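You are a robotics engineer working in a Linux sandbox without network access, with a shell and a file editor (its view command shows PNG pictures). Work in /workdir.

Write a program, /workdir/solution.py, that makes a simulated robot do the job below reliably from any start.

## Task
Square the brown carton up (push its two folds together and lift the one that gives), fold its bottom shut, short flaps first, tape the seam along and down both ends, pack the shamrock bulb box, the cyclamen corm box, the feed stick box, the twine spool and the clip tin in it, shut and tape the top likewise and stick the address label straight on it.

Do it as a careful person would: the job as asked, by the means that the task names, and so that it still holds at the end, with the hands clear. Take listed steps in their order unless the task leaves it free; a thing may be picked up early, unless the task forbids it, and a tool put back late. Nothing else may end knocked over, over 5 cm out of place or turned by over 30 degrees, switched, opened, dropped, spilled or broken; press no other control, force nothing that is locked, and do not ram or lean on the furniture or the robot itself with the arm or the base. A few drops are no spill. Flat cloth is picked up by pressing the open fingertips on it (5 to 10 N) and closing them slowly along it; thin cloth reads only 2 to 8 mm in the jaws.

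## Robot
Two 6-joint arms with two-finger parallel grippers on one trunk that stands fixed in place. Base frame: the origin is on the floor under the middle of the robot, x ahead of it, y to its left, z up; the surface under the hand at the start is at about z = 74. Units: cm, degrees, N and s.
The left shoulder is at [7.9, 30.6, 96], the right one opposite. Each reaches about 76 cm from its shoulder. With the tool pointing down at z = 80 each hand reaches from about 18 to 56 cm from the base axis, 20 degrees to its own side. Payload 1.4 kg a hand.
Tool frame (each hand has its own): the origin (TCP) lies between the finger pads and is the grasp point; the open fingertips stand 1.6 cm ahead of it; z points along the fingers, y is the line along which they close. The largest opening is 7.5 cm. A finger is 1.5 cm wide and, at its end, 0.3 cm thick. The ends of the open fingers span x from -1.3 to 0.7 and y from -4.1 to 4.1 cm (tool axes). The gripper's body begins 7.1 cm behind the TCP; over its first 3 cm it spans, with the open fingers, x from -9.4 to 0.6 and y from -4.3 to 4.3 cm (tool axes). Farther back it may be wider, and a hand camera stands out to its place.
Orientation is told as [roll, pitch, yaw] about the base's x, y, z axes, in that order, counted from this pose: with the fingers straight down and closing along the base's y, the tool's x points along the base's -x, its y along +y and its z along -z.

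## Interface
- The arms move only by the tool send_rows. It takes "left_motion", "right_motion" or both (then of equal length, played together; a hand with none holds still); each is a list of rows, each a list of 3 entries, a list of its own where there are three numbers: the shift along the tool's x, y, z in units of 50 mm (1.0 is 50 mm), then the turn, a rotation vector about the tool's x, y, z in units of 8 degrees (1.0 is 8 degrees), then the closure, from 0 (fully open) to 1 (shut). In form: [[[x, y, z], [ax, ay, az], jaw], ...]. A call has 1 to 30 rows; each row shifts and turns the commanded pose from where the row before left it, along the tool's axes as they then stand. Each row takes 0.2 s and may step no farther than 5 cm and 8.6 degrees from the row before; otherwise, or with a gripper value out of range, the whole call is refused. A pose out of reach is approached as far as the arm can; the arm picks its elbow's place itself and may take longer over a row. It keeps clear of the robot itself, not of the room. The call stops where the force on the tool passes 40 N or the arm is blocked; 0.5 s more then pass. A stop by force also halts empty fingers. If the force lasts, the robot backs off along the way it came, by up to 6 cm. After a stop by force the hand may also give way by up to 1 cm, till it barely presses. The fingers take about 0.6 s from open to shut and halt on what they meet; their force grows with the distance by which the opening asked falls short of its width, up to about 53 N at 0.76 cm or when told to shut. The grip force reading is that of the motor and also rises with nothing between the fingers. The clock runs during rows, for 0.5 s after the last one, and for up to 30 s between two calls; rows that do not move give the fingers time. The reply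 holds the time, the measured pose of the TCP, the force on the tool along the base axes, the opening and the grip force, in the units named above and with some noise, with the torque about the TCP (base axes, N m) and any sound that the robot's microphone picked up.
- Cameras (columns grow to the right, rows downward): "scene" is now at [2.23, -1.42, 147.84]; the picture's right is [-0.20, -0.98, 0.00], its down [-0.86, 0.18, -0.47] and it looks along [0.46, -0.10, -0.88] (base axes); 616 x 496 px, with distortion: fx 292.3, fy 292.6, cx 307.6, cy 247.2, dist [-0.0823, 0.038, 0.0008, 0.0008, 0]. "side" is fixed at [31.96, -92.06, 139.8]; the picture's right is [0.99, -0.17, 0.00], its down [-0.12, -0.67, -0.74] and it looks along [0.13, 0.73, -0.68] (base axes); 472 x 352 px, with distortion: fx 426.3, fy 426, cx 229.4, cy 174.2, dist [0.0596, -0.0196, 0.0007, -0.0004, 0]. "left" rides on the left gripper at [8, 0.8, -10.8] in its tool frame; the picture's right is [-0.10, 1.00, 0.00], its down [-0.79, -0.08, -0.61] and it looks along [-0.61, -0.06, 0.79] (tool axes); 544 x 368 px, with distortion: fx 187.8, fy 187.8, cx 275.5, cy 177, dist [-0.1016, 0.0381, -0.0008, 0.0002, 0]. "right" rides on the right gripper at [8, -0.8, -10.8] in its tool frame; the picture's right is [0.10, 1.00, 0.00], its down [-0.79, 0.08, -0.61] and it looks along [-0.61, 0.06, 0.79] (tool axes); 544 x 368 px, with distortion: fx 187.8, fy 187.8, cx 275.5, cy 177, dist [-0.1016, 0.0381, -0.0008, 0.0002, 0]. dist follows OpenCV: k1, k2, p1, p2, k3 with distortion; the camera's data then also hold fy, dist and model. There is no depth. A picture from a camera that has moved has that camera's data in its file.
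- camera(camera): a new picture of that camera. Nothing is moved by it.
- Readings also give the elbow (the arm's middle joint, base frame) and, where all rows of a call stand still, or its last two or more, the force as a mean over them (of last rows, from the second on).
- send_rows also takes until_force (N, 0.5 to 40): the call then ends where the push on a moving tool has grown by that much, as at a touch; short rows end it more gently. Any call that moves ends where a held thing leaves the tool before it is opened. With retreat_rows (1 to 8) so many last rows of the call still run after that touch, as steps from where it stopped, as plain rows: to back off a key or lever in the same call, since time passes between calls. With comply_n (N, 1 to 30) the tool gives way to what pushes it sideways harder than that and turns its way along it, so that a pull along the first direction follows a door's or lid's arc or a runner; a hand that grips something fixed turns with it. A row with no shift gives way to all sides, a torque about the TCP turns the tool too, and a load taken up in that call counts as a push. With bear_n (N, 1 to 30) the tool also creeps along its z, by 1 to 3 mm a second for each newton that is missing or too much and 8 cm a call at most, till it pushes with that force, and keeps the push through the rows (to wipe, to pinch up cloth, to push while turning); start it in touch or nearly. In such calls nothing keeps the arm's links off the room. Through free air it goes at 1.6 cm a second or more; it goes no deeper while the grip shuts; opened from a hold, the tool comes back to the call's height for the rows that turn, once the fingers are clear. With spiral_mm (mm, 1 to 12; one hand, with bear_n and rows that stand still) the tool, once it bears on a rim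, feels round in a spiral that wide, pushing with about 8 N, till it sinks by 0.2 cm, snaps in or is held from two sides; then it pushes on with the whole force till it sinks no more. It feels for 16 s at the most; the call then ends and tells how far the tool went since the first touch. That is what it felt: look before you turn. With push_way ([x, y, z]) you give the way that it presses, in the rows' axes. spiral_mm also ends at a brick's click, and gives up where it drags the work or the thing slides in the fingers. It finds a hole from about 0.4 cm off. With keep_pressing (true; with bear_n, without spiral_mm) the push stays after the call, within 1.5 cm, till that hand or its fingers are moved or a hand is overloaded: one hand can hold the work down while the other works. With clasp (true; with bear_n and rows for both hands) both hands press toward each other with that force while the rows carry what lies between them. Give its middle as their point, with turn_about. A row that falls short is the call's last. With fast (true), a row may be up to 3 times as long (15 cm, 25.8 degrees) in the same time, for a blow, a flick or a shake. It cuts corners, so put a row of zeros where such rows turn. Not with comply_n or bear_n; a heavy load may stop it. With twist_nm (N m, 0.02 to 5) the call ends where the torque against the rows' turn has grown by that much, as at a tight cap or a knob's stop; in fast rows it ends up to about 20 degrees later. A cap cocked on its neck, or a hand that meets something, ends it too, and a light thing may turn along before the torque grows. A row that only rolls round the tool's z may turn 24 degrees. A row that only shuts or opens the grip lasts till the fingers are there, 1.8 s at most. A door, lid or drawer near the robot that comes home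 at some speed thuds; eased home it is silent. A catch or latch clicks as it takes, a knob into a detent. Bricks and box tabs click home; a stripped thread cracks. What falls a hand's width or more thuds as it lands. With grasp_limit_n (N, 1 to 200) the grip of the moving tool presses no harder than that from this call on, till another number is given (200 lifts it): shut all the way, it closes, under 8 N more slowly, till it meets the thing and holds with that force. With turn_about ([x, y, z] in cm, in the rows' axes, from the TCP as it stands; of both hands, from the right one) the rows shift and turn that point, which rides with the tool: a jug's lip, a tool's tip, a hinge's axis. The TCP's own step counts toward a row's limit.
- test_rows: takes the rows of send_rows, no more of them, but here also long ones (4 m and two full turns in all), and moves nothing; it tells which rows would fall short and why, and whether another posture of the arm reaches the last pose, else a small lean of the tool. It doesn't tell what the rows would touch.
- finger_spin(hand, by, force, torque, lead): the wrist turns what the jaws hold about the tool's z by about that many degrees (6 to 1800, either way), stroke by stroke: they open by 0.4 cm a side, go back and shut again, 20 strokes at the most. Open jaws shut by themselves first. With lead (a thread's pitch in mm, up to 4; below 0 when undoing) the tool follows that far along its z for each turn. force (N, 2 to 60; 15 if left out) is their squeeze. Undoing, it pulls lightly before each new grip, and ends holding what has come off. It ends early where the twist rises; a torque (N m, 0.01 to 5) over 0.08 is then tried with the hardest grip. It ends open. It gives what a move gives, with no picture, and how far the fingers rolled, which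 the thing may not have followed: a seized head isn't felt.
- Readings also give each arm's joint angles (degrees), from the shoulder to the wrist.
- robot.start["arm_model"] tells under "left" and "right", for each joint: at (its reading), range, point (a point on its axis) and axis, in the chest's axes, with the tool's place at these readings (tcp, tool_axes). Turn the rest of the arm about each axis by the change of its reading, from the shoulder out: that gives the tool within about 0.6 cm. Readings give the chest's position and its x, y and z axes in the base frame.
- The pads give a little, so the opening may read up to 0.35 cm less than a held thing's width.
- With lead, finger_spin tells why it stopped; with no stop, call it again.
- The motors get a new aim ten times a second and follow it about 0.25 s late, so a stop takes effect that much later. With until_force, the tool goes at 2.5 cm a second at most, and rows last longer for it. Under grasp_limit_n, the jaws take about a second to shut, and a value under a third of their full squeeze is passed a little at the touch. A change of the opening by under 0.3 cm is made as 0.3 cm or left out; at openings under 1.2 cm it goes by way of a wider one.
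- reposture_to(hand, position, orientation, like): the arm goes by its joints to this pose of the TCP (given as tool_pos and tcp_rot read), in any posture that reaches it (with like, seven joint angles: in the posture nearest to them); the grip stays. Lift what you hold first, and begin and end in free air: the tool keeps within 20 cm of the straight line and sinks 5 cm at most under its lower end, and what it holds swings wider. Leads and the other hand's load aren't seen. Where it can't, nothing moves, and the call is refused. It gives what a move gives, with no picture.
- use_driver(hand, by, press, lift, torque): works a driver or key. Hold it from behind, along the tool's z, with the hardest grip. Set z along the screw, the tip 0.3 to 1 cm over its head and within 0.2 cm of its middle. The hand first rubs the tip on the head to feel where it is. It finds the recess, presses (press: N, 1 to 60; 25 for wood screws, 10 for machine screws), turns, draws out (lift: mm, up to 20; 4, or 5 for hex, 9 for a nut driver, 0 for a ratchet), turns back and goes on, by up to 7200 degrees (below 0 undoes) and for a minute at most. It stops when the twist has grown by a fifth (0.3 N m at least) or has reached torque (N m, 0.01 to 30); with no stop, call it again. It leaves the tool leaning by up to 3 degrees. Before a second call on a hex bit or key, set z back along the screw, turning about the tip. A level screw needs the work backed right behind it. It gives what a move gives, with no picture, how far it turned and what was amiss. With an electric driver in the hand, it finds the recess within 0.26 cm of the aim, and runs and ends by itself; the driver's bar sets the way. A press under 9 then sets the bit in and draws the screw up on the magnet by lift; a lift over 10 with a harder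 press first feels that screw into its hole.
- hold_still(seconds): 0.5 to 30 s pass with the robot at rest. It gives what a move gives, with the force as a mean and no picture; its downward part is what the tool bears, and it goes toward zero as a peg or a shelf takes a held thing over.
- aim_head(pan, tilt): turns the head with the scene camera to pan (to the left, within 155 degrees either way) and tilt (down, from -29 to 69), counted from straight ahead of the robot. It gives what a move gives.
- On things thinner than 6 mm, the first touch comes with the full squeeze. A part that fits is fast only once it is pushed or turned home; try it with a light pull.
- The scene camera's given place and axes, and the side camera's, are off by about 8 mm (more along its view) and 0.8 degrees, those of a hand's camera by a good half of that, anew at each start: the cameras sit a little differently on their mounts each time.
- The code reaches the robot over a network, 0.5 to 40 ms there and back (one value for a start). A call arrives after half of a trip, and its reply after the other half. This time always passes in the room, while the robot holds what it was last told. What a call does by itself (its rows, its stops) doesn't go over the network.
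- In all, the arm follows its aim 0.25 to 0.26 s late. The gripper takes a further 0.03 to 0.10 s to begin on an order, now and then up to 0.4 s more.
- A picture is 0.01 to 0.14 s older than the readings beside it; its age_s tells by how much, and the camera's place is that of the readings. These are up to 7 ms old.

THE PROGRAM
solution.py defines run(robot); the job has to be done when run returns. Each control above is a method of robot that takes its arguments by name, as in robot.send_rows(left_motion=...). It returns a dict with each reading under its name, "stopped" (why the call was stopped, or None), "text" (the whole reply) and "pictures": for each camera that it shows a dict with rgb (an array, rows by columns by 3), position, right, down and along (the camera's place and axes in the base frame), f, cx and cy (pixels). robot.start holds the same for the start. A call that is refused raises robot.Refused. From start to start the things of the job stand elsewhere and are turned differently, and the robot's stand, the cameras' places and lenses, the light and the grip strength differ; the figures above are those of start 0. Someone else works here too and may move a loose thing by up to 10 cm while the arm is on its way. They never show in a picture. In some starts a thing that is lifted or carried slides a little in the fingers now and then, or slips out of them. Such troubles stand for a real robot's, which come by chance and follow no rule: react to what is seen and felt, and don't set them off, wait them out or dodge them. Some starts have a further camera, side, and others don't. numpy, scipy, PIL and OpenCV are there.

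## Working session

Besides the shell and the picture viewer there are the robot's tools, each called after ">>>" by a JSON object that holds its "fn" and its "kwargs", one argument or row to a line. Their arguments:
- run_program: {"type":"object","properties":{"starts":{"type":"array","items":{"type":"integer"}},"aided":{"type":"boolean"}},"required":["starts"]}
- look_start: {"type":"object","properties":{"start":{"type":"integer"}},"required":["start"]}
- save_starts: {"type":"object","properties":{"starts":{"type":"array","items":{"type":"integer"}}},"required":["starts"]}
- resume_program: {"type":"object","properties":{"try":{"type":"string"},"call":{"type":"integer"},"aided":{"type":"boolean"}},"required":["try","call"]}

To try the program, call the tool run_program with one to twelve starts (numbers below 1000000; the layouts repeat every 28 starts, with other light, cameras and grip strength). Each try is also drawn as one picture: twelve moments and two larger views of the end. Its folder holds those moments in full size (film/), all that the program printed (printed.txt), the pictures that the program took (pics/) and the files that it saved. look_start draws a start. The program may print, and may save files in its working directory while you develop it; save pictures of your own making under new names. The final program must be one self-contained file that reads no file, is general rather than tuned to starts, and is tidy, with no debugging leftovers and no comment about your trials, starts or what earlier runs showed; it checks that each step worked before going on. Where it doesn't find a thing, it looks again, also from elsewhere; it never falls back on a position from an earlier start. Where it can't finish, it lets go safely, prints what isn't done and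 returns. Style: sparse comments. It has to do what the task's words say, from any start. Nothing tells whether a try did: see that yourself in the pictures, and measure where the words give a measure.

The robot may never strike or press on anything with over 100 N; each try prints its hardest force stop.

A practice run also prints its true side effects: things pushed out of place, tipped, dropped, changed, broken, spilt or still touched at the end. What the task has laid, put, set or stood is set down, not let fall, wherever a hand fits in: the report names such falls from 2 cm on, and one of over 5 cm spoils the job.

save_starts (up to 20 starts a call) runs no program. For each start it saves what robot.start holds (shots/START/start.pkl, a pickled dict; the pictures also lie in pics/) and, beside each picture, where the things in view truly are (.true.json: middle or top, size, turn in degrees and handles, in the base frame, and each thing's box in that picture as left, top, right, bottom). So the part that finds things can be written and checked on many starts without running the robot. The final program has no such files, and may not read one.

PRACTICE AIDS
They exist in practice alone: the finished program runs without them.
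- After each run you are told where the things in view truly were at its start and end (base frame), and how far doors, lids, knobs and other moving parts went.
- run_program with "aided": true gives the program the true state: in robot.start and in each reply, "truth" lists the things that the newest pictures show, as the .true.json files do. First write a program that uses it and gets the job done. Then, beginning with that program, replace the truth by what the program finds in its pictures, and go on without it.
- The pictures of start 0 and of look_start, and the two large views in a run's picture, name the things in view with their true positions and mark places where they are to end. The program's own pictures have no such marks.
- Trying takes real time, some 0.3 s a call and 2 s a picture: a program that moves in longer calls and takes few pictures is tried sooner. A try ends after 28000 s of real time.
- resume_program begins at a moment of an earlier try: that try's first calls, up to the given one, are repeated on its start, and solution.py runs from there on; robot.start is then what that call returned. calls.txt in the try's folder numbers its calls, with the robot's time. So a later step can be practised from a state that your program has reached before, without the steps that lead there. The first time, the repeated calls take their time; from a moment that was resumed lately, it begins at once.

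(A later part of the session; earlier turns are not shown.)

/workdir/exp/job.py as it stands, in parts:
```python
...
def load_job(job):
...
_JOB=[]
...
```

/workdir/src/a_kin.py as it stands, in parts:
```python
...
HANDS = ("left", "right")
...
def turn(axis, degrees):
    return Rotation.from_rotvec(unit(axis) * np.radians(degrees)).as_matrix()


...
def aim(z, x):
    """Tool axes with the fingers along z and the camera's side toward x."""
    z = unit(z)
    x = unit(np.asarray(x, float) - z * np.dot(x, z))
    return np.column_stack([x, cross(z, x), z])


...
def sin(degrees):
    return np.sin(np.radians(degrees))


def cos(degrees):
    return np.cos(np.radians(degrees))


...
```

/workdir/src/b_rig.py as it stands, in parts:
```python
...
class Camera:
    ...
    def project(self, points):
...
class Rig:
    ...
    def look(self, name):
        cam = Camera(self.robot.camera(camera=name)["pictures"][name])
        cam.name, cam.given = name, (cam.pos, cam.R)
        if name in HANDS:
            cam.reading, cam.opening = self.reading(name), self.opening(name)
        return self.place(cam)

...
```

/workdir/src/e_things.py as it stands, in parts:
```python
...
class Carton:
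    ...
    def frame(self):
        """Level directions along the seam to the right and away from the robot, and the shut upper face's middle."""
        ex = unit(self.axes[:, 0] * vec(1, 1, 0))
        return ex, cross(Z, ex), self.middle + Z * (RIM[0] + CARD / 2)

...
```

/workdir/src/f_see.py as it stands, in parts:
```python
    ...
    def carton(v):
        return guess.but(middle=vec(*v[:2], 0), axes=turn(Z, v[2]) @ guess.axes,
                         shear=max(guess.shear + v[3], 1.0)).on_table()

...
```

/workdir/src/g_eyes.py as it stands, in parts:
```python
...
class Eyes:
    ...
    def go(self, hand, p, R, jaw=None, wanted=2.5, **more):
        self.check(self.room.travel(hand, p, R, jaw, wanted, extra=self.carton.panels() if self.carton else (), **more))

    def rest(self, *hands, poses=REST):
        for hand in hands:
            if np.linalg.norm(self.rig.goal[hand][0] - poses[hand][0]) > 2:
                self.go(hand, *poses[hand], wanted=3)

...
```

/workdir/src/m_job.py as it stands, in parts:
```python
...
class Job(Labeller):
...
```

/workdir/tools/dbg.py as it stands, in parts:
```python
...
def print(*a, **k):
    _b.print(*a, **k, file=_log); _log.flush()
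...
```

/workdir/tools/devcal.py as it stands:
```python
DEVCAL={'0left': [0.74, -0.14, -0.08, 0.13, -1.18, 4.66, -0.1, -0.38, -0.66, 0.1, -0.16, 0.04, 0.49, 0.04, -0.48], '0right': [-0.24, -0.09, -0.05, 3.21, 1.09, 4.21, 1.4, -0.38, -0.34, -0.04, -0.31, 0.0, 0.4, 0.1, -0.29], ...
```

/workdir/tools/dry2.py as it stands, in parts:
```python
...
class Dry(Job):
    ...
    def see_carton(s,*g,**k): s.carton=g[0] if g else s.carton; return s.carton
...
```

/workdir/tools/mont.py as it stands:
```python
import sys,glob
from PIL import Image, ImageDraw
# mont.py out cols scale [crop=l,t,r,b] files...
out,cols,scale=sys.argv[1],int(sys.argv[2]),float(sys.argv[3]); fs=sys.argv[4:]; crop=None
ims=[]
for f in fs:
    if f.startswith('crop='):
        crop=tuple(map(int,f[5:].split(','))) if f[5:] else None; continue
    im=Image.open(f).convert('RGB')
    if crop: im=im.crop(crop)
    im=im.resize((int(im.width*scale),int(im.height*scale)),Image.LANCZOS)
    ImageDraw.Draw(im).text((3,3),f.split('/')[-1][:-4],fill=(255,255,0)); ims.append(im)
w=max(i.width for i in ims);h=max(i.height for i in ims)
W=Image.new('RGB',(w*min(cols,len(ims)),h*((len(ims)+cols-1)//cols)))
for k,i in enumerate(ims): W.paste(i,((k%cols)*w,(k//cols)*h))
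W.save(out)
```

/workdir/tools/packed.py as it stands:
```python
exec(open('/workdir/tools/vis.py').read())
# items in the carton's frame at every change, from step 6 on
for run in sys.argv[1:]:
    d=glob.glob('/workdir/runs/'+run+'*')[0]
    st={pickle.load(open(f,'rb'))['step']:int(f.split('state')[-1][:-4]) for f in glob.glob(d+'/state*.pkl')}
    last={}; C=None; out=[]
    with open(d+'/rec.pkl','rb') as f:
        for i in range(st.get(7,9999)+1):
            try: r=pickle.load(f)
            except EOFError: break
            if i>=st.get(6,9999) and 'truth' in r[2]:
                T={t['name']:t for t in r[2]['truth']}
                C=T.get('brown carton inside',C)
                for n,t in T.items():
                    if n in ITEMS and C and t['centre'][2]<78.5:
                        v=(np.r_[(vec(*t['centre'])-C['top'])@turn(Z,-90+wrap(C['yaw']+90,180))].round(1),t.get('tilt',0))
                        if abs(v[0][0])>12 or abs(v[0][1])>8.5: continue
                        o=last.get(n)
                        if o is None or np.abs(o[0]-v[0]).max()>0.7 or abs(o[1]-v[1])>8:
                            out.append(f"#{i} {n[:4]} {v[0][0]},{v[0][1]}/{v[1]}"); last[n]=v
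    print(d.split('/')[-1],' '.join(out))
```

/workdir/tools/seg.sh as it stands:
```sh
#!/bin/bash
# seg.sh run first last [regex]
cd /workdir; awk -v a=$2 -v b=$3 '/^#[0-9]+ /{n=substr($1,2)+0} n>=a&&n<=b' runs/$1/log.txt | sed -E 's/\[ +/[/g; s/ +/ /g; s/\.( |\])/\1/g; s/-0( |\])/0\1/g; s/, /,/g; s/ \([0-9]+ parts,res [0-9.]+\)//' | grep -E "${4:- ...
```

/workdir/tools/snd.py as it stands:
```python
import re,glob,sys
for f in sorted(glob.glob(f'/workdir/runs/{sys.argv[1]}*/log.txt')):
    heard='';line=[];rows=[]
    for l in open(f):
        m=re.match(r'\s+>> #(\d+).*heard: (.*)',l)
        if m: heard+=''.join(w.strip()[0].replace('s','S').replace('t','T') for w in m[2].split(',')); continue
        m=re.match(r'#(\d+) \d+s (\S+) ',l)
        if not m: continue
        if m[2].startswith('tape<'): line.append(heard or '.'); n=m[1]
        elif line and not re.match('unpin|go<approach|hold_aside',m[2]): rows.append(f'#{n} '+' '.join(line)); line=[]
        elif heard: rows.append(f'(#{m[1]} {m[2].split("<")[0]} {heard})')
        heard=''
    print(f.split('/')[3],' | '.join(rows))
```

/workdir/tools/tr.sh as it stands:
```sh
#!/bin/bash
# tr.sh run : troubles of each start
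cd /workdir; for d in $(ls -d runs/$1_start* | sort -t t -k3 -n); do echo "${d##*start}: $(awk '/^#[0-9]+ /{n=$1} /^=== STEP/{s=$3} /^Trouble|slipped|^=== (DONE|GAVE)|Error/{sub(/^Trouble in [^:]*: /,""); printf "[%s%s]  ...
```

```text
truly, at the start (base frame, cm): brown carton middle [52.3, -14.2, 74.2], turned -112.0 degrees; shamrock bulb box middle [37.4, 8.5, 76.0], turned 97.0 degrees; brown carton inside top [48.2, -12.6, 82.8], turned -112.0 degrees; cyclamen corm box middle [58.7, 29.8, 76.0], turned -146.0 degrees; feed stick box middle [40.0, 29.7, 75.2], turned -144.0 degrees; twine spool middle [67.3, 21.8, 75.9], turned 0.0 degrees; clip tin middle [46.2, 15.7, 75.5], turned 58.0 degrees; address label middle [58.3, 9.4, 81.5], turned -90.0 degrees; brown carton back bottom flap middle [37.2, -26.5, 75.2], turned to 0.0 degrees (shut 90.0, open 0.0); brown carton front bottom flap middle [43.6, -10.7, 74.2], turned to 0.0 degrees (shut 90.0, open 0.0); brown carton left bottom flap middle [45.3, -7.6, 74.9], turned to 0.0 degrees (shut 90.0, open 0.0); brown carton right bottom flap middle [36.3, -29.9, 74.5], turned to -0.0 degrees (shut 90.0, open 0.0); brown carton back wall middle [45.9, -30.0, 75.2], turned to 178.0 degrees (shut 90.0, open 0.0); brown carton left wall middle [53.6, -11.0, 74.9], turned to 2.0 degrees (shut 90.0, open 0.0); spider plantlet middle [49.8, 68.3, 79.8], turned 90.0 degrees; brown carton back top flap middle [54.6, -33.5, 75.2], turned to 0.0 degrees (shut 90.0, open 0.0)
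truly, at the end (base frame, cm): brown carton middle [47.7, -13.1, 79.2], turned -43.0 degrees; shamrock bulb box middle [48.8, -20.9, 76.7], turned 137.0 degrees; brown carton inside top [41.8, -19.5, 74.8], turned -43.0 degrees; cyclamen corm box middle [45.0, -25.9, 76.7], turned 139.0 degrees; feed stick box middle [40.4, -12.5, 75.9], turned -43.0 degrees; twine spool middle [40.2, -20.4, 76.2], turned 38.0 degrees; clip tin middle [35.5, -16.7, 76.2], turned 37.0 degrees; address label middle [39.2, -22.7, 84.5], turned -132.0 degrees; brown carton back wall middle [35.9, -25.8, 79.2], turned to 90.0 degrees (shut 90.0, open 0.0); brown carton back top flap middle [38.8, -22.7, 84.3], turned to 90.2 degrees (shut 90.0, open 0.0); red tape gun middle [52.0, -53.6, 76.9], turned 18.0 degrees; spider plantlet middle [49.8, 68.3, 79.8], turned 90.0 degrees; brown carton right top flap middle [47.6, -24.9, 83.9], turned to 90.0 degrees (shut 90.0, open 0.0); brown carton back bottom flap middle [38.8, -22.7, 74.2], turned to 90.0 degrees (shut 90.0, open 0.0); brown carton left top flap middle [36.1, -14.1, 83.9], turned to 90.0 degrees (shut 90.0, open 0.0); spider plantlet middle [56.8, 68.3, 79.8], turned 90.0 degrees
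truly, parts that move: brown carton back bottom flap turns from 90 (shut) to 0 (open) degrees: 0 at the start, 0 to 90.3 on the way, 90 at the end; brown carton front bottom flap turns from 90 (shut) to 0 (open) degrees: 0 at the start, -0.2 to 90.3 on the way, 90 at the end; brown carton left bottom flap turns from 90 (shut) to 0 (open) degrees: 0 at the start, 0 to 132.6 on the way, 89.7 at the end; brown carton right bottom flap turns from 90 (shut) to 0 (open) degrees: -0 at the start, -0 to 130.1 on the way, 89.7 at the end; brown carton back wall turns from 90 (shut) to 0 (open) degrees: 178 at the start, 45 to 178 on the way, 90 at the end; brown carton left wall turns from 90 (shut) to 0 (open) degrees: 2 at the start, 2 to 135 on the way, 90 at the end; brown carton back top flap turns from 90 (shut) to 0 (open) degrees: 0 at the start, -0.4 to 90.3 on the way, 90.2 at the end; brown carton left top flap turns from 90 (shut) to 0 (open) degrees: 0 at the start, 0 to 127.4 on the way, 90 at the end

start 240: the program ran to its end; ended at 1352 s after 524 calls; force stops 0; side effects: none; picture: runs/134_start240/film.png
truly, at the start (base frame, cm): shamrock bulb box middle [43.5, 22.0, 76.0], turned -70.0 degrees; brown carton inside top [40.0, -16.5, 82.8], turned -90.0 degrees; cyclamen corm box middle [34.1, 4.7, 76.0], turned 95.0 degrees; feed stick box middle [36.4, 13.0, 75.2], turned 169.0 degrees; twine spool middle [28.9, 22.0, 75.9], turned -28.0 degrees; clip tin middle [62.3, 23.8, 75.5], turned -35.0 degrees; address label middle [54.0, 4.0, 81.5], turned -90.0 degrees; brown carton left bottom flap middle [35.5, -13.0, 74.9], turned to 0.0 degrees (shut 90.0, open 0.0); brown carton front bottom flap middle [35.1, -16.5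, 74.2], turned to 0.0 degrees (shut 90.0, open 0.0); brown carton left wall middle [44.5, -13.0, 74.9], turned to 2.0 degrees (shut 90.0, open 0.0); brown carton left top flap middle [53.5, -13.0, 74.9], turned to 0.0 degrees (shut 90.0, open 0.0); brown carton back bottom flap middle [35.1, -33.5, 75.2], turned to 0.0 degrees (shut 90.0, open 0.0); brown carton front top flap middle [53.9, -16.5, 74.2], turned to 0.0 degrees (shut 90.0, open 0.0); brown carton back wall middle [44.5, -33.5, 75.2], turned to 178.0 degrees (shut 90.0, open 0.0); brown carton right bottom flap middle [35.5, -37.0, 74.5], turned to -0.0 degrees (shut 90.0, open 0.0); label feeder middle [56.6, 4.0, 77.7], turned -90.0 degrees
truly, at the end (base frame, cm): shamrock bulb box middle [50.2, -22.0, 76.7], turned -43.0 degrees; brown carton inside top [43.5, -20.7, 74.8], turned -45.0 degrees; cyclamen corm box middle [46.0, -26.9, 76.7], turned 136.0 degrees; feed stick box middle [41.7, -13.4, 75.9], turned 139.0 degrees; twine spool middle [37.2, -17.4, 76.6], turned 47.0 degrees; clip tin middle [41.6, -21.3, 75.8], turned -39.0 degrees; address label middle [39.8, -23.0, 84.5], turned -135.0 degrees; spider plantlet middle [44.9, 63.3, 79.8], turned 90.0 degrees; red tape gun middle [45.3, -59.6, 76.9], turned 9.0 degrees; brown carton back wall middle [37.3, -26.8, 79.2], turned to 90.1 degrees (shut 90.0, open 0.0); brown carton back top flap middle [40.3, -23.8, 84.3], turned to 90.2 degrees (shut 90.0, open 0.0); spider plantlet middle [51.9, 63.3, 79.8], turned 90.0 degrees; brown carton right top flap middle [49.0, -26.3, 83.9], turned to 90.0 degrees (shut 90.0, open 0.0); brown carton right wall middle [52.0, -29.4, 79.2], turned to 89.9 degrees (shut 90.0, open 0.0); brown carton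 back bottom flap middle [40.3, -23.8, 74.2], turned to 90.0 degrees (shut 90.0, open 0.0); cuttings block middle [55.5, 63.5, 76.1], turned -90.0 degrees
truly, parts that move: brown carton left bottom flap turns from 90 (shut) to 0 (open) degrees: 0 at the start, 0 to 131.3 on the way, 89.7 at the end; brown carton front bottom flap turns from 90 (shut) to 0 (open) degrees: 0 at the start, -0.3 to 90.3 on the way, 90 at the end; brown carton left wall turns from 90 (shut) to 0 (open) degrees: 2 at the start, 2 to 112 on the way, 89.9 at the end; brown carton left top flap turns from 90 (shut) to 0 (open) degrees: 0 at the start, 0 to 126.8 on the way, 90 at the end; brown carton back bottom flap turns from 90 (shut) to 0 (open) degrees: 0 at the start, 0 to 90.3 on the way, 90 at the end; brown carton front top flap turns from 90 (shut) to 0 (open) degrees: 0 at the start, 0 to 90.3 on the way, 90.2 at the end; brown carton back wall turns from 90 (shut) to 0 (open) degrees: 178 at the start, 45 to 178 on the way, 90.1 at the end; brown carton right bottom flap turns from 90 (shut) to 0 (open) degrees: -0 at the start, -0 to 127.4 on the way, 89.7 at the end

start 241: the program ran to its end; ended at 1361 s after 519 calls; force stops 0; side effects: none; picture: runs/134_start241/film.png
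truly, at the start (base frame, cm): brown carton middle [37.0, -25.3, 74.2], turned -65.0 degrees; shamrock bulb box middle [33.4, 3.9, 76.0], turned 38.0 degrees; brown carton inside top [33.0, -27.1, 82.8], turned -65.0 degrees; cyclamen corm box middle [47.6, 2.2, 76.0], turned -96.0 degrees; feed stick box middle [38.8, 18.5, 75.2], turned -75.0 degrees; twine spool middle [54.7, 11.4, 75.9], turned -32.0 degrees; clip tin middle [52.7, 21.3, 75.5], turned -60.0 degrees; address label middle [55.5, -0.6, 81.5], turned -92.0 degrees; brown carton left bottom flap middle [27.4, -25.8, 74.9], turned to 0.0 degrees (shut 90.0, open 0.0); brown carton left wall middle [35.6, -22.1, 74.9], turned to 2.0 degrees (shut 90.0, open 0.0); brown carton front bottom flap middle [28.5, -29.2, 74.2], turned to 0.0 degrees (shut 90.0, open 0.0); brown carton left top flap middle [43.7, -18.3, 74.9], turned to 0.0 degrees (shut 90.0, open 0.0); spider plantlet middle [44.9, 58.3, 79.8], turned 90.0 degrees; brown carton front top flap middle [45.6, -21.3, 74.2], turned to 0.0 degrees (shut 90.0, open 0.0); brown carton back bottom flap middle [35.6, -44.6, 75.2], turned to 0.0 degrees (shut 90.0, open 0.0); brown carton back wall middle [44.1, -40.7, 75.2], turned to 178.0 degrees (shut 90.0, open 0.0)
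truly, at the end (base frame, cm): brown carton middle [50.8, -17.7, 79.2], turned -46.0 degrees; shamrock bulb box middle [51.5, -25.0, 76.7], turned -47.0 degrees; brown carton inside top [44.5, -23.7, 74.8], turned -46.0 degrees; cyclamen corm box middle [47.2, -29.8, 76.8], turned 135.0 degrees; feed stick box middle [43.6, -16.8, 75.9], turned -48.0 degrees; twine spool middle [42.8, -24.5, 76.3], turned 1.0 degrees; clip tin middle [38.5, -20.5, 76.3], turned -52.0 degrees; address label middle [40.6, -25.2, 84.6], turned -135.0 degrees; spider plantlet middle [44.9, 58.3, 79.8], turned 90.0 degrees; brown carton back wall middle [38.3, -29.8, 79.3], turned to 90.2 degrees (shut 90.0, open 0.0); brown carton back top flap middle [41.4, -26.7, 84.4], turned to 90.1 degrees (shut 90.0, open 0.0); spider plantlet middle [51.9, 58.3, 79.8], turned 90.0 degrees; brown carton right top flap middle [50.0, -29.4, 84.0], turned to 89.8 degrees (shut 90.0, open 0.0); blue vial middle [46.5, 69.0, 78.1], turned 90.0 degrees; cuttings block middle [55.5, 58.5, 76.1], turned -90.0 degrees; brown carton left top flap middle [39.1, -18.0, 84.0], turned to 89.8 degrees (shut 90.0, open 0.0)
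truly, parts that move: brown carton left bottom flap turns from 90 (shut) to 0 (open) degrees: 0 at the start, 0 to 128.2 on the way, 89.7 at the end; brown carton left wall turns from 90 (shut) to 0 (open) degrees: 2 at the start, 2 to 135 on the way, 89.8 at the end; brown carton front bottom flap turns from 90 (shut) to 0 (open) degrees: 0 at the start, -1 to 90.3 on the way, 89.7 at the end; brown carton left top flap turns from 90 (shut) to 0 (open) degrees: 0 at the start, 0 to 127.5 on the way, 89.8 at the end; brown carton front top flap turns from 90 (shut) to 0 (open) degrees: 0 at the start, 0 to 90.3 on the way, 89.8 at the end; brown carton back bottom flap turns from 90 (shut) to 0 (open) degrees: 0 at the start, 0 to 90.3 on the way, 89.7 at the end; brown carton back wall turns from 90 (shut) to 0 (open) degrees: 178 at the start, 45 to 178 on the way, 90.2 at the end; brown carton back top flap turns from 90 (shut) to 0 (open) degrees: 0 at the start, -1.2 to 90.3 on the way, 90.1 at the end
```

```bash
cd /workdir; tools/tr.sh 134; python3 tools/snd.py 134; python3 tools/packed.py 134_start233 134_start241; grep -c DONE runs/134_*/log.txt
```

```text
230: [10#502] === DONE at call 502 clock 1336 
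231: [10#547] === DONE at call 547 clock 1440 
232: [6#376] the clip tin has slipped from the left hand. [10#538] the tape gun has slipped from the right hand. [10#559] === DONE at call 559 clock 1457 
233: [6#310] the cyclamen corm box has slipped from the left hand. [6#351] the feed stick box has slipped from the right hand. [6#418] the clip tin has slipped from the left hand. [10#575] === DONE at call 575 clock 1474 
234: [10#530] === DONE at call 530 clock 1406 
235: [10#538] === DONE at call 538 clock 1421 
236: [10#555] === DONE at call 555 clock 1474 
237: [10#533] === DONE at call 533 clock 1423 
238: [10#540] === DONE at call 540 clock 1431 
239: [10#573] === DONE at call 573 clock 1533 
240: [10#524] === DONE at call 524 clock 1352 
241: [10#519] === DONE at call 519 clock 1361 
134_start230 (#197 tape_up rr) | (#198 tape_up r) | (#200 tape_along rrrr) | (#206 tape_along rrrrrr) | (#209 tape_down rr) | (#210 tape_down S) | (#434 tape_up r) | (#435 tape_up Sr) | (#436 tape_up r) | (#438 tape_along rrr) | (#444 tape_along rrrrrr) | (#447 tape_down rrSr) | (#448 tape_down S)
134_start231 (#213 tape_up rr) | (#214 tape_up r) | (#216 tape_along rrr) | (#222 tape_along rrrrrr) | (#225 tape_down rr) | (#226 tape_down S) | (#481 tape_up rSr) | (#482 tape_up r) | (#484 tape_along rrr) | (#490 tape_along rrrrrr) | (#493 tape_down rrSr) | (#494 tape_down S)
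134_start232 (#225 tape_up rr) | (#228 tape_along rrr) | (#234 tape_along rrrrrr) | (#237 tape_down rr) | (#238 tape_down S) | (#479 tape_up rSrr) | (#482 tape_along rrr) | (#488 tape_along rrrrrr) | (#491 tape_down rrSr) | (#492 tape_down S)
134_start233 (#218 tape_up r) | (#219 tape_up r) | (#221 tape_along rrrr) | (#227 tape_along rrrrrr) | (#230 tape_down rr) | (#231 tape_down S) | (#351 go T) | (#510 tape_up rSr) | (#511 tape_up r) | (#513 tape_along rrrr) | (#519 tape_along rrrrrrr) | (#522 tape_down rrSr) | (#523 tape_down S)
134_start234 (#237 tape_up rr) | (#240 tape_along rrr) | (#246 tape_along rrrrrr) | (#249 tape_down rr) | (#250 tape_down S) | (#464 tape_up r) | (#465 tape_up Srr) | (#468 tape_along rrr) | (#474 tape_along rrrrrr) | (#477 tape_down rrSr) | (#478 tape_down S)
134_start235 (#223 tape_up rr) | (#224 tape_up r) | (#226 tape_along rrr) | (#232 tape_along rrrrrr) | (#235 tape_down rr) | (#236 tape_down S) | (#474 tape_up rSrr) | (#477 tape_along rrr) | (#483 tape_along rrrrrr) | (#486 tape_down rrSr) | (#487 tape_down S)
134_start236 (#211 tape_up r) | (#214 tape_along rrr) | (#220 tape_along rrrrrrr) | (#223 tape_down rr) | (#225 tape_down S) | (#489 tape_up rSr) | (#490 tape_up r) | (#492 tape_along rrr) | (#498 tape_along rrrrrr) | (#501 tape_down rrSr) | (#502 tape_down rS)
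134_start237 (#225 tape_up r) | (#226 tape_up r) | (#227 tape_up r) | (#228 tape_along rr) | (#234 tape_along rrrrrrr) | (#237 tape_down rr) | (#238 tape_down S) | (#468 tape_up rSrr) | (#471 tape_along rrrr) | (#477 tape_along rrrrrr) | (#480 tape_down rrSr) | (#481 tape_down S)
134_start238 (#213 tape_up rr) | (#216 tape_along rrr) | (#222 tape_along rrrrrr) | (#225 tape_down rr) | (#226 tape_down S) | (#474 tape_up rSr) | (#475 tape_up rr) | (#477 tape_along rrr) | (#483 tape_along rrrrrr) | (#486 tape_down rrSr) | (#487 tape_down S)
134_start239 (#248 tape_up rr) | (#251 tape_along rrr) | (#257 tape_along rrrrrr) | (#259 tape_down r) | (#260 tape_down r) | (#261 tape_down S) | (#507 tape_up rSrr) | (#508 tape_up r) | (#510 tape_along rrr) | (#516 tape_along rrrrrr) | (#519 tape_down rrSr) | (#520 tape_down S)
134_start240 (#209 tape_up rr) | (#212 tape_along rrr) | (#218 tape_along rrrrrr) | (#221 tape_down rr) | (#222 tape_down S) | (#458 tape_up rSr) | (#459 tape_up r) | (#461 tape_along rrr) | (#467 tape_along rrrrrr) | (#470 tape_down rrSr) | (#471 tape_down S)
134_start241 (#199 tape_up rr) | (#200 tape_up r) | (#202 tape_along rrr) | (#208 tape_along rrrrrr) | (#211 tape_down rr) | (#212 tape_down S) | (#453 tape_up rSr) | (#454 tape_up r) | (#456 tape_along rrr) | (#462 tape_along rrrrrr) | (#465 tape_down rrSr) | (#466 tape_down S)
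134_start233 #301 sham 5.9,2.9/20 #302 sham 5.9,3.2/0 #340 cycl 6.4,-2.6/3 #382 feed -6.1,3.2/106 #383 feed -6.3,3.6/92 #407 twin -0.5,-1.6/2 #438 clip -6.9,-2.2/2
134_start241 #282 sham 5.4,3.2/21 #283 sham 5.5,3.6/2 #313 cycl 6.0,-2.3/3 #325 feed -5.6,3.2/20 #326 feed -5.6,4.1/2 #350 twin -0.6,-1.8/3 #382 clip -6.4,-2.0/1
runs/134_start230/log.txt:1
runs/134_start231/log.txt:1
runs/134_start232/log.txt:1
runs/134_start233/log.txt:1
runs/134_start234/log.txt:1
runs/134_start235/log.txt:1
runs/134_start236/log.txt:1
runs/134_start237/log.txt:1
runs/134_start238/log.txt:1
runs/134_start239/log.txt:1
runs/134_start240/log.txt:1
runs/134_start241/log.txt:1
```

```bash
cd /workdir && W=220 tools/seg.sh 134_start236 205 226; echo; W=220 tools/seg.sh 134_start235 218 227; cat exp/job.py | head -50; ls runs/134_start236/*.pkl; ls runs/134_start236/pics | grep -c side
```

```text
#205 522s take_gun<tape_seam | r p[49.3 -53.1 77.1] e[0.2 0.1 0.5] a0 F[3 0 1] o2.18
#206 524s take_gun<tape_seam | r p[49.1 -53.2 81.2] e[0 0 -0.4] a0 F[1 -1 -5] o2.18
#207 529s go<line_up | r p[61.4 -37.9 111.3] e[0 0.2 0 ] a0 F[-4 2 -6] o2.18
#208 SEE roller model [19.3 0.2 -1 ] seen [18.9 3 -2.3] middle [27.2 0.1 11.7] TRUE [26.9 3.2 10.4]
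#209 532s tape_up<tape | r p[57.7 -38.2 106.9] e[0.2 0 -0.4] a1 F[3 -2 -4] o2.18
#210 534s tape_up<tape | r p[55.5 -36.1 107.3] e[0.2 -0.4 -0.1] a1 F[3 -2 -3] o2.18 | l p[36.9 -10.5 94.5] e[0.3 0.1 0 ] a1 F[-2 5 16] o7.49
 >> #211 heard: rip
#211 537s tape_up<tape | r p[55 -35.5 111.3] e[-0.2 0.2 0.4] a1 F[-1 0 -9] o2.18 | l p[37 -10.5 94.5] e[0.4 0.1 0 ] a1 F[-5 7 16] o7.49
#212 538s tape_up<tape | r p[55 -35.6 113.2] e[-0.2 0.1 0.8] a1 F[6 -4 -3] o2.18 | l p[37 -10.5 94.5] e[0.4 0.1 0 ] a1 F[-3 5 15] o7.49
#213 542s tape_up<tape | r p[51.5 -31.7 116.3] e[0.1 -0.1 0.6] a1 F[-3 0 -5] o2.18 | l p[36.9 -10.5 94.5] e[0.3 0.1 0 ] a1 F[-1 4 16] o7.45
 >> #214 heard: rip,rip,rip
#214 547s tape_along<tape | r p[44.7 -24.2 116.5] e[0.2 0.1 1.7] a4 F[2 -2 5] o2.18
#215 550s unpin<tape_along | l p[35.6 -9.5 98.1] e[0 0.1 -0.4] a0 F[5 -7 2] o7.49
#216 554s go<approach | l p[41.1 -6.7 97.7] e[-0.2 -0.1 -0.2] a1 F[4 -3 1] o0.0
#217 556s hold_aside<tape_along | l p[41.2 -6.5 94.2] e[-0.2 0.1 0.2] a1 F[1 0 7] o0.0
#218 558s hold_aside<tape_along | l p[40.7 -6.6 93.8] e[-0.6 0 -0.2] a1 F[0 1 17] o0.0
 >> #219 heard: rip,rip,rip,rip
 >> #220 heard: rip,rip,rip
#220 570s tape_along<tape | r p[24.3 -2.9 112 ] e[0.2 -0.4 0.8] a2 F[2 0 -1] o2.18
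#221 574s tape_down<tape | r p[20.4 1.6 105.9] e[-0.1 0.1 0.1] a2 F[0 0 -3] o2.18
#222 575s tape_down<tape | r p[21 1.2 105.9] e[-0.4 0.8 0.2] a3 F[-2 2 -3] o2.18
 >> #223 heard: rip,rip
#223 578s tape_down<tape | r p[21.2 1 101.9] e[-0.2 0.5 0.6] a2 F[-6 8 -2] o2.18 | l p[40.7 -6.6 93.7] e[-0.7 0 -0.2] a1 F[2 0 18] o0.0
#224 581s tape_down<tape | r p[26.6 -4.4 108.6] e[0 0.8 2 ] a4 F[-4 7 2] o2.18 | l p[40.7 -6.6 93.7] e[-0.6 0 -0.2] a1 F[2 -1 17] o0.0
 >> #225 heard: snap
#225 587s tape_down<tape | r p[23.1 -1.4 116.7] e[-0.1 0.1 0 ] a1 F[0 -1 -6] o2.18 | l p[40.8 -6.6 93.8] e[-0.6 0 -0.2] a1 F[-1 1 16] o0.0
#226 590s unpin<tape_down | l p[40.1 -5.7 97.5] e[-0.2 -0.2 -0.4] a1 F[-1 -2 -1] o0.0

#218 567s take_gun<tape_seam | r p[46.6 -58.2 81.2] e[-0.3 0.1 -0.4] a1 F[-4 2 -4] o2.18
#219 571s go<line_up | r p[61.2 -37.4 111.7] e[0 0.3 0.3] a1 F[7 -6 -1] o2.18
#220 SEE roller model [19.2 0.1 -0.7] seen [18.9 0.2 -1.3] middle [27.1 0.2 12.1] TRUE [26 0.1 11.3]
#221 573s tape_up<tape | r p[59.3 -36.1 107.2] e[0 -0.1 -0.2] a0 F[2 -2 -3] o2.18
#222 575s tape_up<tape | r p[57.1 -33.9 107.3] e[0.1 -0.2 0 ] a0 F[4 -3 -2] o2.18 | l p[35.4 -12.9 94.6] e[0.1 -0.2 0.1] a1 F[-2 2 18] o7.5
 >> #223 heard: rip,rip
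#223 578s tape_up<tape | r p[56.6 -33.4 111.6] e[-0.3 0.2 0.7] a1 F[8 -7 -3] o2.18 | l p[35.5 -13 94.7] e[0.2 -0.3 0.2] a1 F[-6 6 16] o7.5
 >> #224 heard: rip
#224 580s tape_up<tape | r p[56.2 -32.9 113.9] e[-0.7 0.6 1.5] a2 F[-3 1 -5] o2.18 | l p[35.5 -13 94.7] e[0.1 -0.3 0.2] a1 F[-1 3 17] o7.5
#225 584s tape_up<tape | r p[52.9 -29.8 115.6] e[0 -0.2 -0.1] a0 F[-4 2 -7] o2.18 | l p[35.4 -12.9 94.6] e[0.1 -0.2 0.1] a1 F[-2 3 17] o7.5
 >> #226 heard: rip,rip,rip
#226 589s tape_along<tape | r p[45.7 -22.3 115.1] e[-0.1 0.2 0.3] a1 F[4 -2 6] o2.18
#227 592s unpin<tape_along | l p[34.2 -11.7 98.1] e[0 -0.1 -0.4] a1 F[0 0 -1] o7.5

import sys as _sys
_KINDS={c.__name__:c for c in (Box,Carton,Item,Arm)}
def _plain(o):
    if type(o).__name__ in _KINDS: return {'__kind':type(o).__name__,**{k:_plain(v) for k,v in vars(o).items()}}
    if isinstance(o,dict): return {k:_plain(v) for k,v in o.items()}
    if type(o) in (list,tuple): return type(o)(_plain(v) for v in o)
    return o
def _live(o):
    if isinstance(o,dict) and '__kind' in o:
        x=object.__new__(_KINDS[o['__kind']]); x.__dict__.update({k:_live(v) for k,v in o.items() if k!='__kind'}); return x
    if isinstance(o,dict): return {k:_live(v) for k,v in o.items()}
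    if type(o) in (list,tuple): return type(o)(_live(v) for v in o)
    return o
def save_job(job,step):
    d=dict(v=2,step=step,job={k:v for k,v in vars(job).items() if k not in('rig','room')},rig={k:v for k,v in vars(job.rig).items() if k not in('robot','last')},room={k:v for k,v in vars(job.room).items() if k!='rig'})
    _pk.dump(_plain(d),open(f'state{Proxy.me.n}.pkl','wb'))
def load_job(job):
    import os,shutil,glob
    px=Proxy.me
    have=[int(os.path.basename(f)[5:-4]) for f in glob.glob(px.source+'/state*.pkl')]
    for k in have:
        if k<px.upto: shutil.copy(f'{px.source}/state{k}.pkl','.')
    have=[k for k in have if k<=px.upto]
    if not have: return 0
    n=max(have); d=_live(_pk.load(open(f'{px.source}/state{n}.pkl','rb')))
    for rec in px.old[1:n+1]:
        _pk.dump(rec,px.out)
        if rec[0]!='camera': job.rig.last=px.unpack(rec[2])
    px.n=n; px.newest=px.unpack(px.old[n][2])
    if n==px.upto: print("======== live from",n)
    vars(job).update({k:v for k,v in d["job"].items() if k!="cam"}); vars(job.rig).update(d['rig']); vars(job.room).update(d['room'])
    return d['step'] if 'v' in d else [0,1,2,3,3,4,5,6,7,7,8,9,10][d['step']]
def _where():
    f=_sys._getframe(2); names=[]
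    while f and len(names)<3:
        n=f.f_code.co_name
        if n not in('follow','must','move','travel','<dictcomp>','<listcomp>','<genexpr>','run','roll','_w') and not n.startswith('_'): names.append(n)
        f=f.f_back
    return '<'.join(names[:2])
def _spy(cls,name,after):
    old=getattr(cls,name)
    def _w(self,*a,**k):
        r=old(self,*a,**k); after(self,r,*a,**k); return r
    setattr(cls,name,_w)
def _played(rig,r,tracks,options):
    t=f"#{Proxy.me.n} {rig.last['clock']:.0f}s {_where()}"
    for h in tracks:
        p,R=rig.pose(h)
        t+=f" | {h[0]} p{p.round(1)} e{(p-tracks[h][-1][0]).round(1)} a{np.linalg.norm(rotvec(R@tracks[h][-1][1].T)):.0f} F{rig.force(h).round(0)} o{rig.opening(h)}"
runs/134_start236/rec.pkl
runs/134_start236/state0.pkl
runs/134_start236/state103.pkl
runs/134_start236/state140.pkl
runs/134_start236/state158.pkl
runs/134_start236/state234.pkl
runs/134_start236/state294.pkl
runs/134_start236/state420.pkl
runs/134_start236/state438.pkl
runs/134_start236/state46.pkl
runs/134_start236/state512.pkl
runs/134_start236/state543.pkl
2
```

```bash
cd /workdir && sed -n 50,140p exp/job.py; cat tools/mk.sh; ls runs/134_start236/pics | sed -n 1,200p | tr '\n' ' '
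```

```text
        t+=f" | {h[0]} p{p.round(1)} e{(p-tracks[h][-1][0]).round(1)} a{np.linalg.norm(rotvec(R@tracks[h][-1][1].T)):.0f} F{rig.force(h).round(0)} o{rig.opening(h)}"
    print(t)
_spy(Rig,'play',_played)
_track=track; _fits=[]
def track(*a):
    r=_track(*a); _fits.append(f'{r[1]:.2f}/{r[2]:.2f}'); return r
def _carton(job,r,*a,**k):
    print(f"#{Proxy.me.n} SEE {_where()} carton {r.middle.round(1)} way {bearing(r.axes[:,0]):.1f} shear {r.shear:.0f} fits {' '.join(_fits)}"); _fits.clear()
    if any('carton' in t['name'] and 'inside' not in t['name'] for t in Proxy.me.newest.get('truth',[])): true_carton(r)
_spy(Eyes,'see_carton',_carton)
def _tt(name):
    t=T(name); return '' if not t else f" TRUE {t.get('centre',t.get('top'))} y{t.get('yaw')} t{t.get('tilt')}"
def _item(job,r,name,cam,*a):
    i=job.items.get(name); print(f"#{Proxy.me.n} SEE {name} by {cam.name}: "+(f"{i.middle.round(1)} y{i.yaw:.0f}" if r else 'NOT FOUND')+_tt(name))
_spy(Eyes,'see_item',_item)
_spy(Eyes,'see_gun',lambda job,r,cam,*a: print(f"#{Proxy.me.n} SEE gun by {cam.name}: {job.gun.round(1) if r else 'NOT FOUND'}"+_tt('red tape gun')))
_spy(Eyes,'see_feeder',lambda job,r,cam,*a: print(f"#{Proxy.me.n} SEE feeder by {cam.name}: {job.feeder.round(1) if r else 'NOT FOUND'}"+_tt('address label')))
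_fl=find_label
def find_label(cam,pinch,way,*a):
    r=_fl(cam,pinch,way,*a); print(f"#{Proxy.me.n} SEE label expected {pinch.round(1)} {way:.1f}: "+(f"{r[0].round(1)} {r[1]:.1f}" if r else 'NOT FOUND')+_tt('address label')); return r
_fr=find_roller
def find_roller(cam,middle,axes):
    r=_fr(cam,middle,axes); j=_JOB[0]; ex,ey,top=j.carton.frame(); F=np.column_stack([ex,ey,Z]); t=T('red tape gun')
    print(f"#{Proxy.me.n} SEE roller model {((middle+axes@ROLLER-top)@F).round(1)} seen {None if r is None else ((r-top)@F).round(1)} middle {((middle-top)@F).round(1)}"+(f" TRUE {((vec(*t['centre'])-top)@F).round(1)}" if t else '')); return r
_JOB=[]
_get=Proxy.__getattr__
def _loud(self,name):
    call=_get(self,name)
    def _c(**k):
        r=call(**k)
        if name!='camera':
            e=extra(r)
            if e or r.get('stopped'): print(f"     >> #{self.n}",r.get('stopped') or '',e[:300])
        return r
    return _c
Proxy.__getattr__=_loud
UPTO=99
def run(robot):
    job=Job(robot); _JOB.append(job); first=load_job(job) if robot.source else 0
    for i,(name,step) in enumerate(job.steps()):
        if i<first: continue
        if not job.loads: save_job(job,i)
        if i>=UPTO: break
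        print(f"=== STEP {i} {name} at call {Proxy.me.n} clock {job.rig.last['clock']:.0f} cpu {_time.process_time():.0f}")
        if not job.attempt(name,step): print('=== GAVE UP',name); return
    print(f"=== DONE at call {Proxy.me.n} clock {job.rig.last['clock']:.0f}")
#!/bin/bash
# usage: mk.sh experiment.py [run_dir call]  -> solution.py = src/* + dbg + experiment (+ replay)
cd /workdir
cat src/*.py tools/devcal.py tools/dbg.py $1 > solution.py
SRC=None; N=0
if [ -n "$2" ]; then SRC="'$(ls -d /workdir/runs/$2*)'"; N=$3; fi
cat >> solution.py <<X

_run = run
def run(robot):
    try: _run(Proxy(robot, $SRC, $N))
    except Exception: print(_tb.format_exc())
X
python3 -m py_compile solution.py
000_left.json 000_left.png 000_right.json 000_right.png 000_scene.json 000_scene.png 000_side.json 000_side.png 005_scene.json 005_scene.png 011_left.json 011_left.png 016_left.json 016_left.png 020_left.json 020_left.png 024_left.json 024_left.png 028_left.json 028_left.png 032_left.json 032_left.png 040_right.json 040_right.png 044_right.json 044_right.png 048_right.json 048_right.png 052_right.json 052_right.png 056_right.json 056_right.png 060_right.json 060_right.png 062_scene.json 062_scene.png 068_left.json 068_left.png 082_right.json 082_right.png 098_scene.json 098_scene.png 115_scene.json 115_scene.png 132_scene.json 132_scene.png 137_scene.json 137_scene.png 146_scene.json 146_scene.png 149_scene.json 149_scene.png 158_scene.json 158_scene.png 161_scene.json 161_scene.png 170_scene.json 170_scene.png 177_scene.json 177_scene.png 179_scene.json 179_scene.png 190_scene.json 190_scene.png 193_right.json 193_right.png 203_right.json 203_right.png 207_scene.json 207_scene.png 216_scene.json 216_scene.png 218_scene.json 218_scene.png 227_scene.json 227_scene.png 234_scene.json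 234_scene.png 236_right.json 236_right.png 241_scene.json 241_scene.png 268_right.json 268_right.png 269_scene.json 269_scene.png 273_scene.json 273_scene.png 282_scene.json 282_scene.png 285_scene.json 285_scene.png 294_scene.json 294_scene.png 297_left.json 297_left.png 308_scene.json 308_scene.png 317_scene.json 317_scene.png 321_scene.json 321_scene.png 330_scene.json 330_scene.png 333_left.json 333_left.png 346_right.json 346_right.png 355_scene.json 355_scene.png 363_scene.json 363_scene.png 366_left.json 366_left.png 377_right.json 377_right.png 387_scene.json 387_scene.png 390_left.json 390_left.png 402_right.json 402_right.png 412_scene.json 412_scene.png 415_left.json 415_left.png 427_right.json 427_right.png 437_scene.json 437_scene.png 440_left.json 440_left.png 451_right.json 451_right.png 461_scene.json 461_scene.png 466_scene.json 466_scene.png 468_scene.json 468_scene.png 479_scene.json 479_scene.png 482_scene.json 482_scene.png 491_scene.json 491_scene.png 494_scene.json 494_scene.png 503_scene.json 503_scene.png 505_scene.json 505_scene.png 514_scene.json 514_scene.png 520_scene.json 520_scene.png 522_right.json 522_right.png 527_scene.json 527_scene.png 553_right.json 553_right.png 554_scene.json 554_scene.png 558_scene.json 558_scene.png 559_scene.json 559_scene.png 568_scene.json 568_scene.png 584_scene.json 584_scene.png 585_scene.json 585_scene.png 587_right.json 587_right.png 596_right.json 596_right.png 
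```

```bash
cd /workdir && python3 tools/mont.py v/a.png 2 1.6 runs/134_start236/pics/268_right.png runs/134_start236/pics/553_right.png runs/134_start236/pics/269_scene.png runs/134_start236/pics/346_right.png
```

```text
(no output)
```

View /workdir/v/a.png

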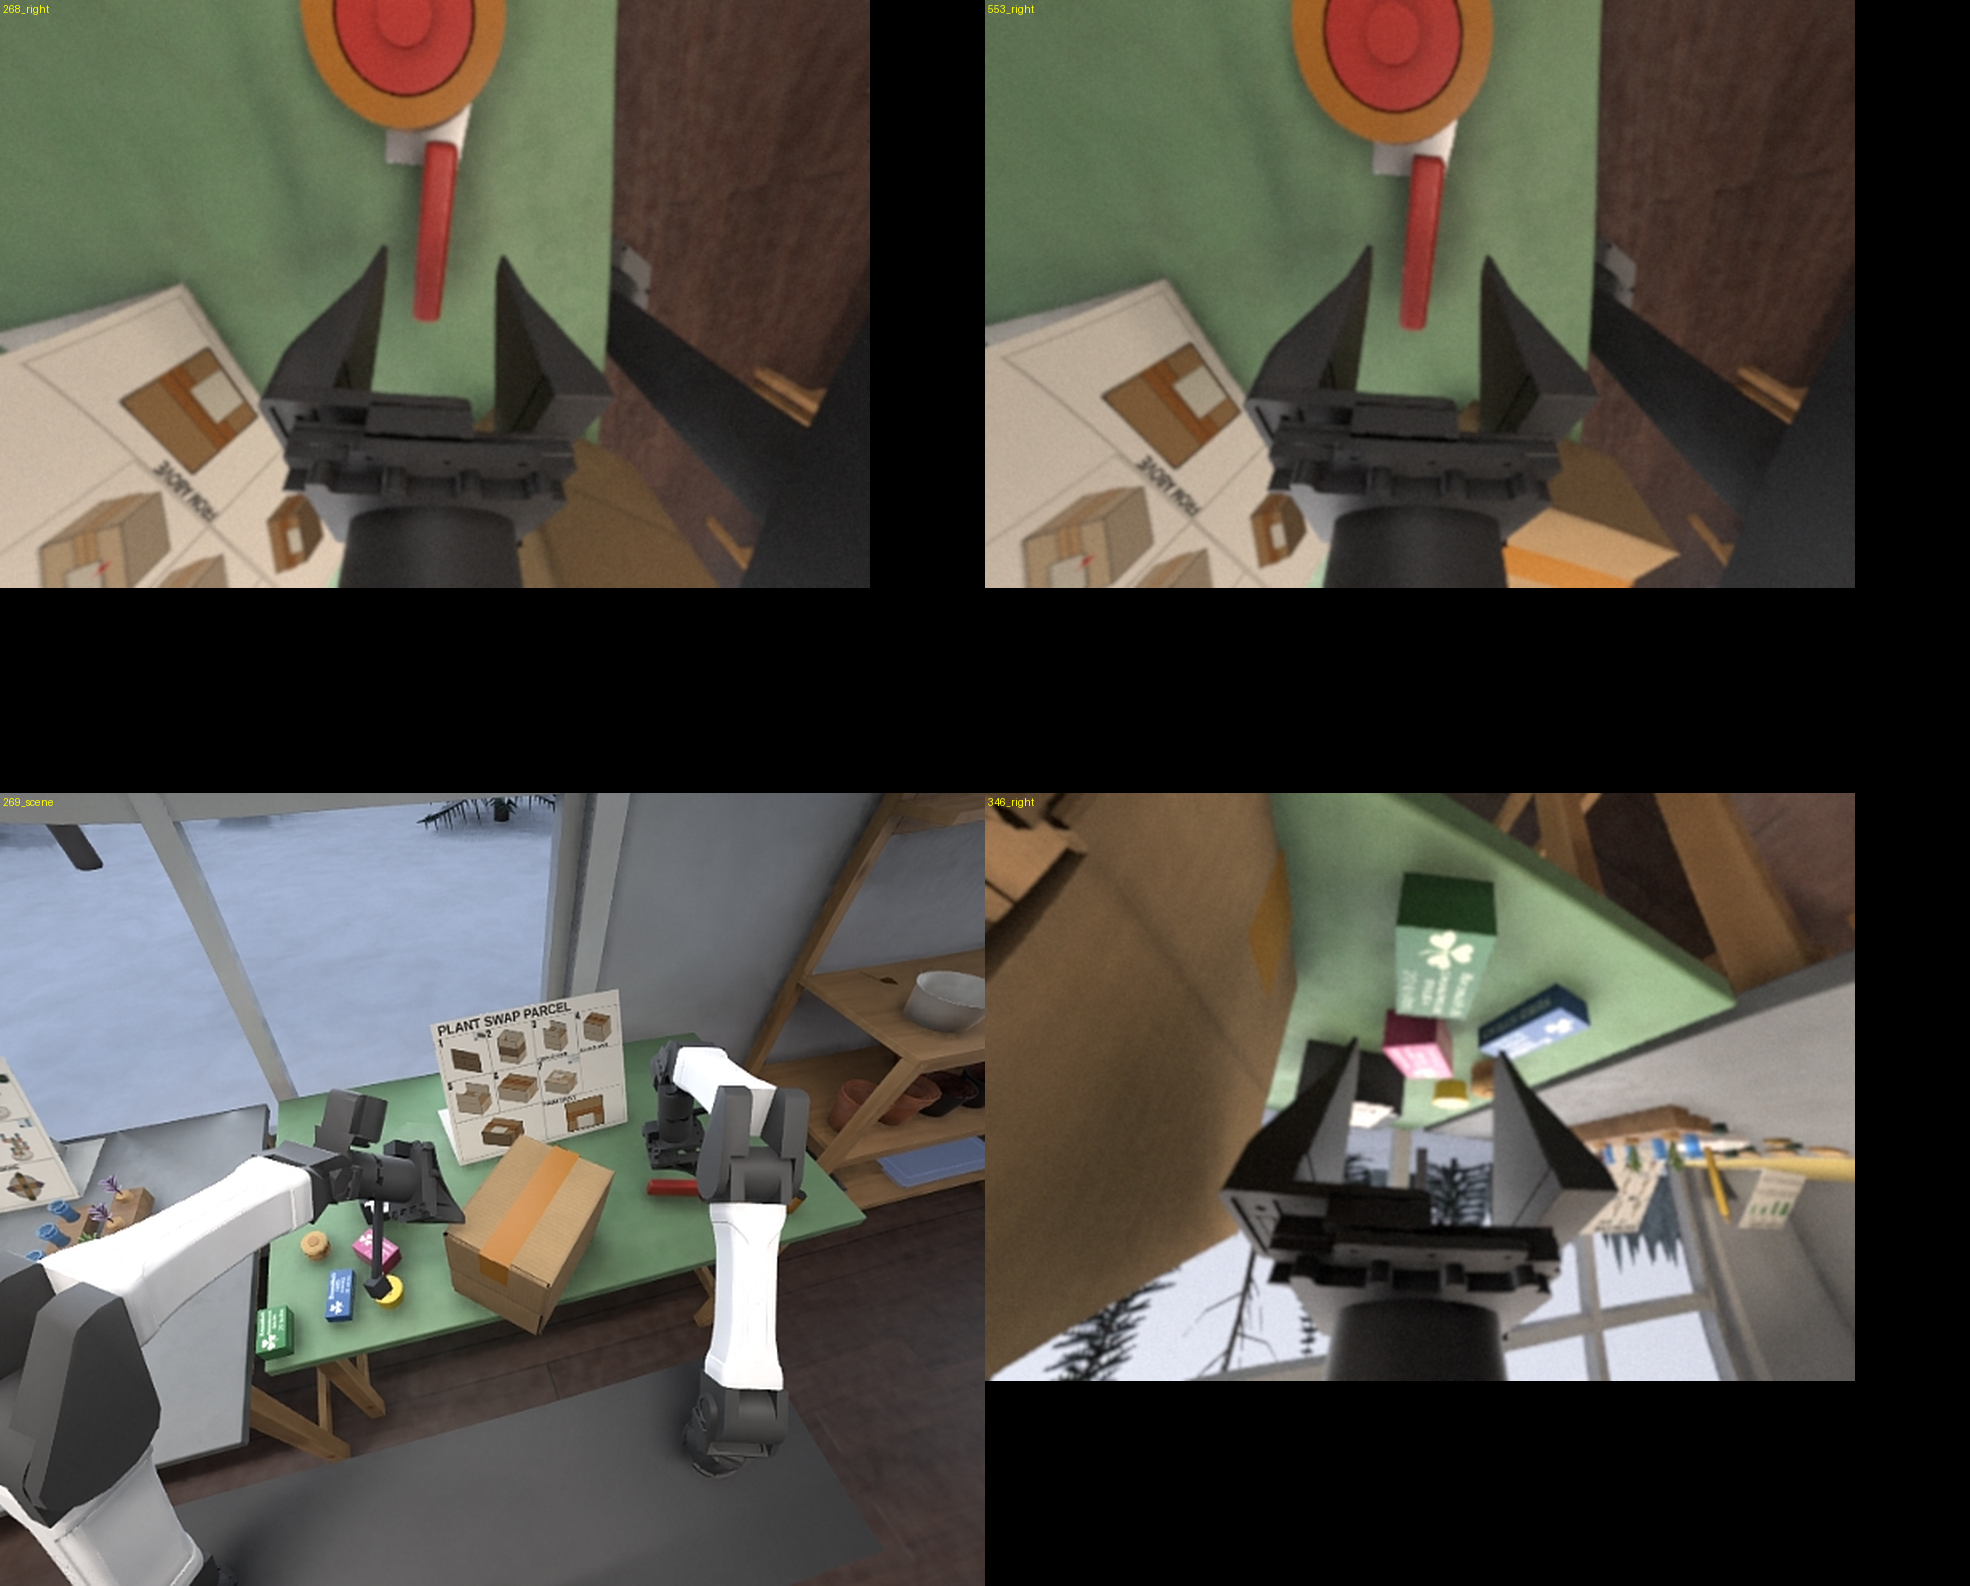

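```bash
cd /workdir && cat > exp/tail_in.py <<'E'

def run(robot):
    job=Job(robot); _JOB.append(job); load_job(job)
    job.rest(*HANDS)
    job.see_carton()
    ex,ey,top=job.carton.frame()
    R=aim(-ex*sin(25)-Z*cos(25), -ex)
    for a in (25,10,-10):
      for side in (-1,1):
        try:
            R=aim(-ex*sin(a)-Z*cos(a), ey*side)
            if (R[:,0]@ex)<0: continue
            job.go("right", top+ex*21+Z*0, R, 0)
            cam=job.rig.look("right")
            u,v=np.meshgrid(np.arange(-10,10,.05),np.arange(2,-12,-.05))
            px=cam.project(top+ex*12.35+u[...,None]*ey+v[...,None]*Z).astype(np.float32)
            cv2.imwrite('wall.png',cv2.remap(cam.rgb,px[...,0],px[...,1],cv2.INTER_CUBIC)[...,::-1])
            return
        except Exception as e: print('no',a,e)
E
cat exp/job.py exp/tail_in.py > exp/tail.py; grep -n "def aim" -A8 src/a_kin.py; tools/mk.sh exp/tail.py 134_start236 234
```

```text
47:def aim(z, x):
48-    """Tool axes with the fingers along z and the camera's side toward x."""
49-    z = unit(z)
50-    x = unit(np.asarray(x, float) - z * np.dot(x, z))
51-    return np.column_stack([x, cross(z, x), z])
52-
53-
54-def cross(a, b):
55-    return np.array([a[1] * b[2] - a[2] * b[1], a[2] * b[0] - a[0] * b[2], a[0] * b[1] - a[1] * b[0]])
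```

```bash
cd /workdir && cat > exp/tail_in.py <<'E'

def run(robot):
    job=Job(robot); _JOB.append(job); load_job(job)
    job.rest(*HANDS)
    job.see_carton()
    ex,ey,top=job.carton.frame()
    for a in (0,-30,-60):
        try:
            R=aim(-Z, turn(Z,a)@ex)
            job.go("right", top+ex*20-Z*4-ey*3, R, 0)
            cam=job.rig.look("right")
            u,v=np.meshgrid(np.arange(-10,10,.05),np.arange(2,-12,-.05))
            px=cam.project(top+ex*12.35+u[...,None]*ey+v[...,None]*Z).astype(np.float32)
            cv2.imwrite('wall.png',cv2.remap(cam.rgb,px[...,0],px[...,1],cv2.INTER_CUBIC)[...,::-1])
            return
        except Exception as e: print('no',a,e)
E
cat exp/job.py exp/tail_in.py > exp/tail.py; tools/mk.sh exp/tail.py 134_start236 234
```

```text
(no output)
```

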